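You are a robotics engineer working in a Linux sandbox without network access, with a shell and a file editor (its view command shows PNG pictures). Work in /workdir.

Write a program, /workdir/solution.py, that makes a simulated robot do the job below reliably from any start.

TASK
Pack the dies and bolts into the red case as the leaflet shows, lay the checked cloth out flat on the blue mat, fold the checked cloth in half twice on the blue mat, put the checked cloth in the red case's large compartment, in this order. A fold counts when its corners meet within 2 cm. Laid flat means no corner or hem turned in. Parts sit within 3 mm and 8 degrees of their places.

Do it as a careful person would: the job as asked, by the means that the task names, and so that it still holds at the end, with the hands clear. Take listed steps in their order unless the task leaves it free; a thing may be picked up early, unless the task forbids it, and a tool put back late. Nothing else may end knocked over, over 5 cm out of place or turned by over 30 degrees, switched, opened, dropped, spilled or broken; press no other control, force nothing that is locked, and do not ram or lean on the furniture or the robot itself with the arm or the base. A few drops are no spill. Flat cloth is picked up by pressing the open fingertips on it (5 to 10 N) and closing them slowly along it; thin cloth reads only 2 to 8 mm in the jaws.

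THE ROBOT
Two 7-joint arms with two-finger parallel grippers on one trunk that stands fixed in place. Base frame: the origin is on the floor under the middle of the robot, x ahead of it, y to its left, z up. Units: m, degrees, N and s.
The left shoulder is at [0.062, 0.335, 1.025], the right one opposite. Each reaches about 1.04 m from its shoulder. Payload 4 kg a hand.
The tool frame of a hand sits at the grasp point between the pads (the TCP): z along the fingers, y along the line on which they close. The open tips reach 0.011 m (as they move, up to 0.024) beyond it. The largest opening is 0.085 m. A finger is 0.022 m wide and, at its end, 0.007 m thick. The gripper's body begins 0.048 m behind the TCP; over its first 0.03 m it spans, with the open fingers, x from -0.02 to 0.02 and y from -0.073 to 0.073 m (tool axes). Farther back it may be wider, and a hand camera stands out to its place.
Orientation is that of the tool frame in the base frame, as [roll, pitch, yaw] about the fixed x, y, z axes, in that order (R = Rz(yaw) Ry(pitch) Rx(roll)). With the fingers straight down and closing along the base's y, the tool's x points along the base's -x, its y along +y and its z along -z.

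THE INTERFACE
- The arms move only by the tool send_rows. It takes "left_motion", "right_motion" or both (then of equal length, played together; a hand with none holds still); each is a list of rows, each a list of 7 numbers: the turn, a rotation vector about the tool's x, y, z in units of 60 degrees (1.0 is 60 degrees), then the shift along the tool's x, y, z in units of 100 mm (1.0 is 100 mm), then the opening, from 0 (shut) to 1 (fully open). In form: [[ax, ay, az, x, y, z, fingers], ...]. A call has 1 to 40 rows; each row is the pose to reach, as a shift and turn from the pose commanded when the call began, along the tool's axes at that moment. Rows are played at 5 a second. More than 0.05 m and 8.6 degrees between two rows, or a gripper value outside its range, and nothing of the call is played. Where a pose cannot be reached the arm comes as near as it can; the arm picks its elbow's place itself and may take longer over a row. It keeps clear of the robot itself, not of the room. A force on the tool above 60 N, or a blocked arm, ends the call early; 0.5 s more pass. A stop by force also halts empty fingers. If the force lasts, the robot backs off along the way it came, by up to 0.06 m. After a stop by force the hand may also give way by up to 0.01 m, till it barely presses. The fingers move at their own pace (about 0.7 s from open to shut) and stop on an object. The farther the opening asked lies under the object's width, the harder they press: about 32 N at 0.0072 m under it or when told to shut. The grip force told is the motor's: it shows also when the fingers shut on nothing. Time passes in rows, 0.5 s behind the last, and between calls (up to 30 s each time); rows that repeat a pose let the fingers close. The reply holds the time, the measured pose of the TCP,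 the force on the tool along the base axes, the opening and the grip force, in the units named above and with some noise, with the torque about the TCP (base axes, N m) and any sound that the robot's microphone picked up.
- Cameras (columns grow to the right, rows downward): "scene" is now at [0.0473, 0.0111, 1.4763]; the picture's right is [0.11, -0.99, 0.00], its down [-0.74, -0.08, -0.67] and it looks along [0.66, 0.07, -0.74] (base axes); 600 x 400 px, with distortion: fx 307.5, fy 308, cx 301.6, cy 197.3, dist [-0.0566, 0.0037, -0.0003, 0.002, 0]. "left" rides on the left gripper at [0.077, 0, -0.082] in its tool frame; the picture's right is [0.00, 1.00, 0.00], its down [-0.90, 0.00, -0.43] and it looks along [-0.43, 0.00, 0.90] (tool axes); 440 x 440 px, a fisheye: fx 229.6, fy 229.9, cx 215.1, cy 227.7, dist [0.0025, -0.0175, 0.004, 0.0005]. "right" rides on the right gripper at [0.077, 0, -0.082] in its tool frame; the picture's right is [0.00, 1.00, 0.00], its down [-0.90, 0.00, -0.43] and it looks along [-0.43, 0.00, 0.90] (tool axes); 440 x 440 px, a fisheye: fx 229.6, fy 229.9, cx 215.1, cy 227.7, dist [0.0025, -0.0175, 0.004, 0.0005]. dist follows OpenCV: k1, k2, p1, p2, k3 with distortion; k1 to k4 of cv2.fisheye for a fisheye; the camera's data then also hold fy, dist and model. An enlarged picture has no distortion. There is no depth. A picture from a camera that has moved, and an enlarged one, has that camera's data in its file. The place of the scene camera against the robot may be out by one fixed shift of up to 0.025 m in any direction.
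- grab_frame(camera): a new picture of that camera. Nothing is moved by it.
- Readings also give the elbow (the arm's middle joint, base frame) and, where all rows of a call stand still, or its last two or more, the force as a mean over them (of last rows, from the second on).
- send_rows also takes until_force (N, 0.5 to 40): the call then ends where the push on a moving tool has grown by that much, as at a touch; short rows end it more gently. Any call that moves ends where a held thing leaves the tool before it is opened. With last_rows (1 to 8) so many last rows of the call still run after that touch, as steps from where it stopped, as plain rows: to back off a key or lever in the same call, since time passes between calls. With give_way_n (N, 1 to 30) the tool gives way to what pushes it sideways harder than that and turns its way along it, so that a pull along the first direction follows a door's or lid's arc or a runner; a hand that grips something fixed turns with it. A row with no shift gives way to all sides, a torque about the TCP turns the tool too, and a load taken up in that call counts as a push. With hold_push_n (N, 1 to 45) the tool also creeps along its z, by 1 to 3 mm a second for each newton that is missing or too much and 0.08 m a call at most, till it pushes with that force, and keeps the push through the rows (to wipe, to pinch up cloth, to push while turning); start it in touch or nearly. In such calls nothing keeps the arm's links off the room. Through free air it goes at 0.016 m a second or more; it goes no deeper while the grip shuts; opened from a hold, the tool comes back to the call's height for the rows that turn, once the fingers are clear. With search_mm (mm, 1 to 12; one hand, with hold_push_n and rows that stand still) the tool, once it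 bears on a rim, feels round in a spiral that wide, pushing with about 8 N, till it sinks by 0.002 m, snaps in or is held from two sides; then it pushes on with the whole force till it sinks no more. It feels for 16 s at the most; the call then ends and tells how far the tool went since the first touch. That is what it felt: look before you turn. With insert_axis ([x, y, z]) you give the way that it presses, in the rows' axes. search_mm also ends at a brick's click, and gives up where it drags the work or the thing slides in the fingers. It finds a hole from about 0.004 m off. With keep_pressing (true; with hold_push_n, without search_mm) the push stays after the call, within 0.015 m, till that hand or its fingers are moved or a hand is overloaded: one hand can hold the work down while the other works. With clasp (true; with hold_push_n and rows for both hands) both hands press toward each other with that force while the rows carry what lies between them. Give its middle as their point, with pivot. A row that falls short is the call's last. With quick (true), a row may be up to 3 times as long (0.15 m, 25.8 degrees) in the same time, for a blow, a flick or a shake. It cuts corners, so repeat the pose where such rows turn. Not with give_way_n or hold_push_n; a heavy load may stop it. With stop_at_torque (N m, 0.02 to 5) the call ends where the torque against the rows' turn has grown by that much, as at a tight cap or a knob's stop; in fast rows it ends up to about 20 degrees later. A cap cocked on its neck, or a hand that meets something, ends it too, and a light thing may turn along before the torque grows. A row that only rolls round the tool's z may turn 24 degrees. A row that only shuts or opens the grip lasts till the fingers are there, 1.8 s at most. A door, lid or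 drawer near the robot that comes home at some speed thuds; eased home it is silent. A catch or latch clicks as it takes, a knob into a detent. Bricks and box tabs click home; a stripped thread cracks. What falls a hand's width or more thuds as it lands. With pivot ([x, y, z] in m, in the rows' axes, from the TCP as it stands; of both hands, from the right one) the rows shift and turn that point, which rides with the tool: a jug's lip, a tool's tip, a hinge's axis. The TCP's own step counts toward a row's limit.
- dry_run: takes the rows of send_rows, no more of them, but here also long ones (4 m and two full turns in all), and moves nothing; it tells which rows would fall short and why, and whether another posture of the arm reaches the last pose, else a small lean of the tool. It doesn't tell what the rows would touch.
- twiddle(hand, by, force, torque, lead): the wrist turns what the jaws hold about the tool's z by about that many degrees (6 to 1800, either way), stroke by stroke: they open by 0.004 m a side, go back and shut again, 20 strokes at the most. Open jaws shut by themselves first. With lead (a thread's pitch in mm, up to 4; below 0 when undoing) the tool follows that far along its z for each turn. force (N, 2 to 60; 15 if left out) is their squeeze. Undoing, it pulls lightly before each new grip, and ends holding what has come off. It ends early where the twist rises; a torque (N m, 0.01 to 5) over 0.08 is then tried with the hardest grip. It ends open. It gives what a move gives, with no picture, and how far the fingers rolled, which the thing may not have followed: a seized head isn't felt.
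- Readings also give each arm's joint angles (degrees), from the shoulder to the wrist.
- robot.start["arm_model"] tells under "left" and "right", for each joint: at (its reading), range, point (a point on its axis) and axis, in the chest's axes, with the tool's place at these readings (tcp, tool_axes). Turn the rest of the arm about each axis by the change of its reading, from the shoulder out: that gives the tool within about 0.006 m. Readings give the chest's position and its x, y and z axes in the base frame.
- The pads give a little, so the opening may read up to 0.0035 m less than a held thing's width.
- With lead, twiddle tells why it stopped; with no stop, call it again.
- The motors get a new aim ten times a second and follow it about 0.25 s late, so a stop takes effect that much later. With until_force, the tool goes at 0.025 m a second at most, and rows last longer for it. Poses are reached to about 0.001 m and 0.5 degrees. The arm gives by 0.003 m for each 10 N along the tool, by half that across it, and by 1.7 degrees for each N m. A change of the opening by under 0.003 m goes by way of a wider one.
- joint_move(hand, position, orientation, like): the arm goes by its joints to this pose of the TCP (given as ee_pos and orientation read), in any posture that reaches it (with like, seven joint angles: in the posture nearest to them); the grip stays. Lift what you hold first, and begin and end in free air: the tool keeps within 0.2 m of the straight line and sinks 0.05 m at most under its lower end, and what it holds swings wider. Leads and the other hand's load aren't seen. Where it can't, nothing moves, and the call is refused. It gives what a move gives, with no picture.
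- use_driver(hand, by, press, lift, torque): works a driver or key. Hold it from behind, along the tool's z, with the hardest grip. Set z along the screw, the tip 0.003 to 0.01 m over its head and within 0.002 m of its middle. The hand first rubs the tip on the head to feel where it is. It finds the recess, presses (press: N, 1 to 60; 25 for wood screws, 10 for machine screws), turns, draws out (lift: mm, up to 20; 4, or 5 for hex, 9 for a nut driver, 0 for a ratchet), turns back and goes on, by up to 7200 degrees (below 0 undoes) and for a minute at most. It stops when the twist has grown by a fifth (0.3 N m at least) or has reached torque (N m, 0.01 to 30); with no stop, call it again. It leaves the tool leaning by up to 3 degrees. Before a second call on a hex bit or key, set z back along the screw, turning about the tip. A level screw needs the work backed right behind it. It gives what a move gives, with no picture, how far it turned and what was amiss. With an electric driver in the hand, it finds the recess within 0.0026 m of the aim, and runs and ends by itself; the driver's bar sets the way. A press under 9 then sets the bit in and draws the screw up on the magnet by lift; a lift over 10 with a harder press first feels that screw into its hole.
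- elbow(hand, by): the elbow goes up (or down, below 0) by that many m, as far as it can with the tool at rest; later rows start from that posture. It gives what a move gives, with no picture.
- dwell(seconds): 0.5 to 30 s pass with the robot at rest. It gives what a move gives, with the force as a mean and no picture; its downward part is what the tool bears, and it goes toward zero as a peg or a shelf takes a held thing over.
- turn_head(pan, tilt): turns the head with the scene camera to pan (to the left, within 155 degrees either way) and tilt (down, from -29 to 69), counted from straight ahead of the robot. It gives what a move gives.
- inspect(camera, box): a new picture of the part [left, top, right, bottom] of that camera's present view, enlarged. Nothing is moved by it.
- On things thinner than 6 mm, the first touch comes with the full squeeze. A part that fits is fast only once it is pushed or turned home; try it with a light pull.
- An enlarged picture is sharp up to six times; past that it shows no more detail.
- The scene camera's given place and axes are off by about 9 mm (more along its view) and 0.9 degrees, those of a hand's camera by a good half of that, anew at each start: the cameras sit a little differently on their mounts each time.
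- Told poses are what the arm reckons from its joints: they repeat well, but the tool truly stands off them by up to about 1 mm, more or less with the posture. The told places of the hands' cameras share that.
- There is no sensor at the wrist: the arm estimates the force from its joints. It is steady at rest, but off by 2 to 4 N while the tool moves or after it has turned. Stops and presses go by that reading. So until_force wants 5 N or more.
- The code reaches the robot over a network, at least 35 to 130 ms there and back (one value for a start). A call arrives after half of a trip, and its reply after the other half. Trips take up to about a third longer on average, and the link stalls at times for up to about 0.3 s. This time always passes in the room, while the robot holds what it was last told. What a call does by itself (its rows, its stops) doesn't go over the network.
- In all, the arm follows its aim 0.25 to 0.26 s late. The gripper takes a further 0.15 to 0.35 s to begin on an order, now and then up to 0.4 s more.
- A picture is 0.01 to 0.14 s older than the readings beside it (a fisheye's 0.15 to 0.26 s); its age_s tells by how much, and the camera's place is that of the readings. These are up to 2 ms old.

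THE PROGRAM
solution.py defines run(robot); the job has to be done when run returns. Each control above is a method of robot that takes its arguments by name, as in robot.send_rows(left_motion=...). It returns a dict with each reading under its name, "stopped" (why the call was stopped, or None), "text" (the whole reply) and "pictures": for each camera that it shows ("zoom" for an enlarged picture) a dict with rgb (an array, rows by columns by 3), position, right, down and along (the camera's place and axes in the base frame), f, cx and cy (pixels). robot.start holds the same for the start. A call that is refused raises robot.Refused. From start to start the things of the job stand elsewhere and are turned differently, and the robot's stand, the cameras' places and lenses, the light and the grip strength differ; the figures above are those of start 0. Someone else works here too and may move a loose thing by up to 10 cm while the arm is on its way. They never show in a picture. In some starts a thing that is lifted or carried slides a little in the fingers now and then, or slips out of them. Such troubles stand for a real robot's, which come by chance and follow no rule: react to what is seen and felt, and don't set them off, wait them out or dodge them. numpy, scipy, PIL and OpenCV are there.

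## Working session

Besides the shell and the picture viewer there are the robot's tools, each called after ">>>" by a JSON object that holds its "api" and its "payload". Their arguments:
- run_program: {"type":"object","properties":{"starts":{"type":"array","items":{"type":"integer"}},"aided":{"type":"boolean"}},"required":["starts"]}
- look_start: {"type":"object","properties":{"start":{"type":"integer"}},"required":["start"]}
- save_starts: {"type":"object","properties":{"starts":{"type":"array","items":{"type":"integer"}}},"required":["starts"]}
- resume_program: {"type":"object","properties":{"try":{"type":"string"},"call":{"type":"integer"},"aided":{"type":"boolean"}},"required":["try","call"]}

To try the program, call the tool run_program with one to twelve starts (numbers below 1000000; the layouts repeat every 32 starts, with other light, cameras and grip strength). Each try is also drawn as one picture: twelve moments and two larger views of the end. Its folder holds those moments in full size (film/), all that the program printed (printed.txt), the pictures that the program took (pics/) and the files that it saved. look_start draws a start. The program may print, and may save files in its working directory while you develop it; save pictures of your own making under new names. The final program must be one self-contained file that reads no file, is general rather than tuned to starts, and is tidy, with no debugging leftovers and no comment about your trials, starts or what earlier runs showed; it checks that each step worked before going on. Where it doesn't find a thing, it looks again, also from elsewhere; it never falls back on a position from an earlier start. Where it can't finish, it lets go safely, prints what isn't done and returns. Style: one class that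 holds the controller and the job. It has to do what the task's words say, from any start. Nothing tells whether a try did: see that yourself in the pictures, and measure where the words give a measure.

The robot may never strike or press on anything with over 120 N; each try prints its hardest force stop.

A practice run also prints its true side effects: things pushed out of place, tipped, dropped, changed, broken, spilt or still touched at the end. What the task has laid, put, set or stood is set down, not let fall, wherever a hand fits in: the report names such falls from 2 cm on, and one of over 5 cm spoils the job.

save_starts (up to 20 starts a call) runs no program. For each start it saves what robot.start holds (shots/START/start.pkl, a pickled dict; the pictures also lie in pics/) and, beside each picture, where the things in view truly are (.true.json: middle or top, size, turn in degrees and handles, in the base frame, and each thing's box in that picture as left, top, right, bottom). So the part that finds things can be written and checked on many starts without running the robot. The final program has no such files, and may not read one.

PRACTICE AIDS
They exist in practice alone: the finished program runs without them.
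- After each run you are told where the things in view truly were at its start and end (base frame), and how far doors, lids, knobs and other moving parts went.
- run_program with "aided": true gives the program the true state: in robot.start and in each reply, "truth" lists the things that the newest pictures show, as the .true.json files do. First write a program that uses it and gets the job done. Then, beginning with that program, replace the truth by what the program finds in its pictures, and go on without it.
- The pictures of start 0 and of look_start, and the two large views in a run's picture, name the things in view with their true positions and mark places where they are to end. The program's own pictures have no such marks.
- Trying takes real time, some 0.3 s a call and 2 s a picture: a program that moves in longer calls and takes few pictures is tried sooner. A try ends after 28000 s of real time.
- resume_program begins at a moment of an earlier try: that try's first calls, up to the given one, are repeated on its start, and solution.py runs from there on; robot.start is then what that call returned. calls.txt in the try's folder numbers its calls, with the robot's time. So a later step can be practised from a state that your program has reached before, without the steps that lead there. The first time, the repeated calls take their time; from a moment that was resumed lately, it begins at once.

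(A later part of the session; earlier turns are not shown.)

View /workdir/view/a.png

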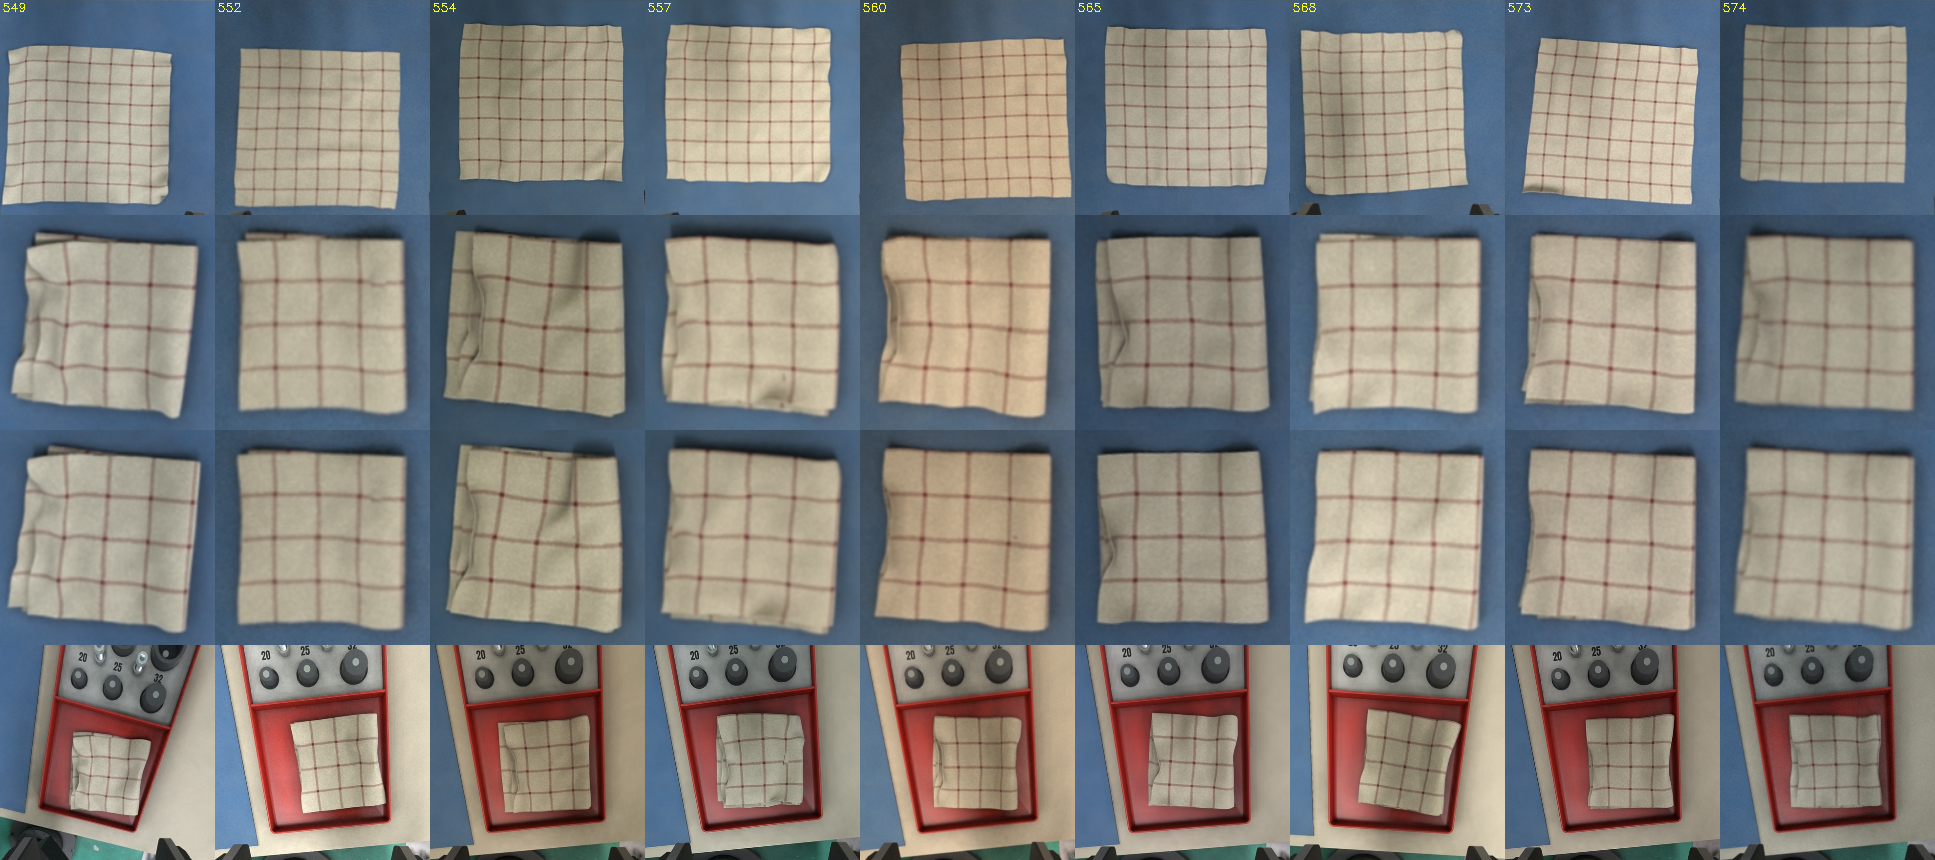

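View /workdir/view/b.png

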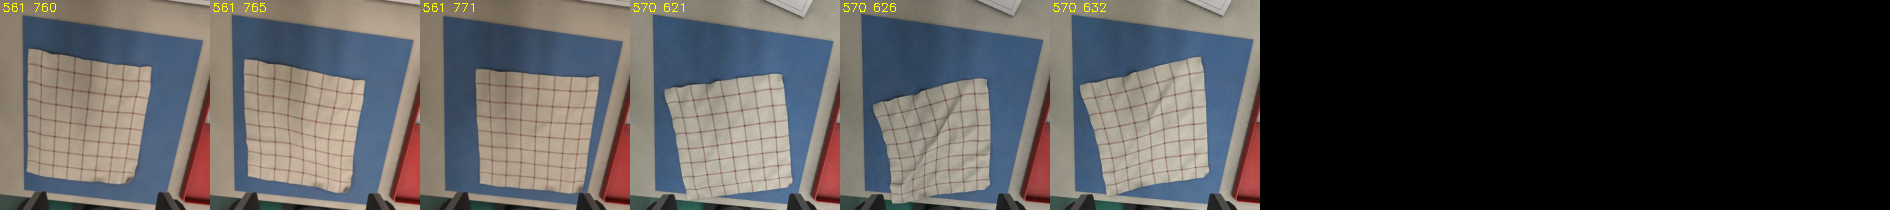

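```bash
cd /workdir; cmp solution.py exp/final_074.py && echo same_as_tested; wc solution.py; grep -n "TIME_LIMIT\|wipe" solution.py; grep -n "open(\|np.load\|imread\|imwrite\|pickle\|truth\|\.save(" solution.py; grep -n "^class \|^def " solution.py
```

```text
same_as_tested
  2249  14550 125815 solution.py
27:TIME_LIMIT = 3000
1963:    def wipe_out(self, cloth):
1964:        """Holds the cloth down with one hand while the other wipes out over the corner that is
1984:        gap, areas, lifted_at, nearly, wipes = PINCH_GAP, [], [], 0, 0
1985:        while self.readings["clock"] < TIME_LIMIT:
2000:            if mendable and not sharp and nearly > 3 and wipes < 2 and self.wipe_out(cloth):
2001:                wipes += 1
2006:            areas, wipes = [], 0
120:def direction(degrees):
126:def bearing(vector):
132:def wrap(degrees, period=360.0):
137:def length(vector):
141:def unit(vector):
145:def turned(points, degrees):
151:def at_height(points, z):
157:def combinations(*values):
162:def tool_axes(pose):
168:def poses_from(places, rotations, gap):
174:def changed(pose, by=(0, 0, 0), z=None, gap=None):
185:def tip_reach(gap):
190:def tips_middle(pose):
194:def sample(image, pixels):
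203:def blueness(rgb):
207:def redness(rgb):
211:def is_mat(rgb):
215:def is_steel(rgb):
219:def disc(radius):
223:def largest_patch(mask):
229:def outline_of(mask):
236:def area_of(outline):
240:def dent_in(outline):
246:def level_grid(centre, half, step):
252:def on_map(image, points):
257:def touching(points, headings, pitches, rolls, gap):
266:def fingertips(pose):
272:def spot_of(seen):
277:def contour_of(shape, base, axis, eye):
303:def edge_map(rgb, blur):
313:def along_lines(*lines):
323:def twists(shifts=(), turns=()):
328:class DieSetJob:
2248:def run(robot):
```

```bash
cd /workdir; grep -n "def " src/40_cloth.py; sed -n '/def spread_cloth/,/^    def [a-z_]*(self.*):$/p' src/40_cloth.py | head -120; sed -n '/def wipe_out/,+45p' src/40_cloth.py
```

```text
3:    def look_at_cloth(self, layers=1, slant=0):
12:    def red_lines(self, rgb):
19:    def heap_in(self, picture):
31:    def find_heap(self):
44:    def cloth_in(self, picture, layers=1):
59:    def tips_of(self, cloth):
76:    def is_corner(self, cloth, tip):
82:    def four_corners(self, cloth):
87:    def flaws(self, cloth, size):
99:    def has_shape(self, cloth, size, limit):
102:    def curls(self, cloth):
110:    def middle_lines(self, cloth):
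118:    def on_red_line(self, cloth, ends):
127:    def cheapest(self, hand, poses, costs, count=40):
138:    def touch_choices(self, hand, spots, headings, costs, gap, pitches=LEANS, turn=0.0):
150:    def spot_choices(self, hand, spot, gap, pitches=LEANS):
155:    def tip_choices(self, hand, cloth, point, heading, gap, turn):
166:    def hold_choices(self, hand, point, heading, pitch):
177:    def pair_up(self, choices, margin=0.016, before=None):
180:        def balls_at(hand, poses):
203:    def handiest(self, choices):
211:    def has_hold(self, hand):
214:    def hover_over(self, poses):
220:    def pinch(self, poses, toward=None, push=8):
237:    def stroke(self, poses, shifts, run_ins=((0, 0),)):
249:    def let_go(self, hands, gap=PINCH_GAP, sweep=(0, 0)):
257:    def undo_pinches(self, shifts, gap):
270:    def plan_carry(self, poses, stations, turns, leans=None, latest=None):
290:    def carry(self, poses, stations, turns, leans=None, step=0.028):
299:    def abreast(self, middles, across, span):
304:    def hoist(self, poses, over, goal, turn, span, lean=None):
312:    def trailing(self, end, heading, hang, drag):
320:    def over_edge(self, end, hang):
327:    def strain(self, stations):
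339:    def trail_out(self, spot, end=None, heading=None):
353:    def hem_ends(self, cloth, tip):
361:    def pairs_to_lift(self, cloth, stalled):
383:    def plan_spread(self, cloth, points, gap):
408:    def span(self):
411:    def draw_taut(self, across):
417:    def spread_once(self, cloth, gap, stalled):
451:    def spot_by_edge(self, cloth):
457:    def smooth(self, cloth, hem, way):
474:    def sharp_corners(self, cloth):
479:    def smoothings(self, cloth):
495:    def iron(self, corner, outward, layers):
503:    def wipe_out(self, cloth):
521:    def spread_cloth(self):
552:    def plan_fold(self, ends):
568:    def fold_by_crease(self, cloth):
589:    def plan_scoop(self, edge, inward, gap, points, leans):
606:    def turn_over(self, cloth):
621:    def top_corner(self, lines, near):
637:    def slide_top(self, top, shift):
647:    def square_up(self, cloth, once_folded, ahead, slack):
672:    def fold_once(self, cloth, fold, layers):
681:    def fold_twice(self, cloth, slack):
691:    def look_into_compartment(self):
706:    def is_stowed(self, slack):
718:    def stow_cloth(self, cloth, slack):
739:    def put_cloth_away(self):
    def spread_cloth(self):
        """Lays the cloth out flat on the mat and returns it as seen.

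        A curl at a corner's very tip is put up with once it has outlasted several tries."""
        gap, areas, lifted_at, nearly, wipes = PINCH_GAP, [], [], 0, 0
        while self.readings["clock"] < TIME_LIMIT:
            cloth = self.look_at_cloth()
            if cloth is None or cloth.area < 0.014:
                self.trail_out(self.find_heap())
                continue
            areas.append(cloth.area / CLOTH_SIDE ** 2)
            nearly += areas[-1] > 0.93
            sharp = self.sharp_corners(cloth).all()
            if (areas[-1] > 0.94 and (sharp or nearly > 6)
                    and self.has_shape(cloth, (1, 1), min(0.0115 + 0.0004 * nearly, 0.02))):
                return cloth
            gaining = len(areas) < 3 or len(areas) < 5 and (sharp or areas[-1] > areas[-2] + 0.02)
            mendable = areas[-1] > 0.8 and (sharp or self.has_shape(cloth, (1, 1), 0.042))
            if gaining and mendable and any(self.smooth(cloth, *how) for how in self.smoothings(cloth)):
                continue
            if mendable and not sharp and nearly > 3 and wipes < 2 and self.wipe_out(cloth):
                wipes += 1
                continue
            lifted_at.append(areas[-1])
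            stalled = len(lifted_at) > 2 and np.diff(lifted_at[-3:]).max() < 0.03
            gap = PINCH_GAP if self.spread_once(cloth, gap, stalled) else min(gap + 0.005, 0.045)
            areas, wipes = [], 0
        raise RuntimeError("time has run out")

    # ------------------------------------------------------------------ folding and stowing

    def plan_fold(self, ends):
    def wipe_out(self, cloth):
        """Holds the cloth down with one hand while the other wipes out over the corner that is
        turned in most; False where the arms have no room for that."""
        box = cv2.boxPoints(cv2.minAreaRect(cloth.outline.astype(np.float32)))
        lacks = length(box[:, None] - cloth.outline).min(1)
        outward = unit(box[lacks.argmax()] - box.mean(0))
        shifts = np.outer((2 * min(lacks.max(), 0.04) + 0.008, 0), outward)
        middles = box[lacks.argmax()] - np.outer((0.008, 0.22), outward) - shifts / 2
        plans = [(*self.pair_up({hand: self.spot_choices(hand, spot, 0.002)
                                 for hand, spot in zip(HANDS, middles[::order])}, 0.06), shifts[::order])
                 for order in (1, -1)]
        poses, _, shifts = min(plans, key=lambda plan: plan[1])
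        self.note("WIPE", _, lacks.max())
        if poses:
            self.stroke({hand: changed(poses[hand], at_height(-shift / 2, 0))
                         for hand, shift in zip(HANDS, shifts)}, shifts, np.zeros((2, 2)))
        return poses is not None

    def spread_cloth(self):
        """Lays the cloth out flat on the mat and returns it as seen.

        A curl at a corner's very tip is put up with once it has outlasted several tries."""
        gap, areas, lifted_at, nearly, wipes = PINCH_GAP, [], [], 0, 0
        while self.readings["clock"] < TIME_LIMIT:
            cloth = self.look_at_cloth()
            if cloth is None or cloth.area < 0.014:
                self.trail_out(self.find_heap())
                continue
            areas.append(cloth.area / CLOTH_SIDE ** 2)
            nearly += areas[-1] > 0.93
            sharp = self.sharp_corners(cloth).all()
            if (areas[-1] > 0.94 and (sharp or nearly > 6)
                    and self.has_shape(cloth, (1, 1), min(0.0115 + 0.0004 * nearly, 0.02))):
                return cloth
            gaining = len(areas) < 3 or len(areas) < 5 and (sharp or areas[-1] > areas[-2] + 0.02)
            mendable = areas[-1] > 0.8 and (sharp or self.has_shape(cloth, (1, 1), 0.042))
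            if gaining and mendable and any(self.smooth(cloth, *how) for how in self.smoothings(cloth)):
                continue
            if mendable and not sharp and nearly > 3 and wipes < 2 and self.wipe_out(cloth):
                wipes += 1
                continue
            lifted_at.append(areas[-1])
            stalled = len(lifted_at) > 2 and np.diff(lifted_at[-3:]).max() < 0.03
            gap = PINCH_GAP if self.spread_once(cloth, gap, stalled) else min(gap + 0.005, 0.045)
            areas, wipes = [], 0
        raise RuntimeError("time has run out")
```

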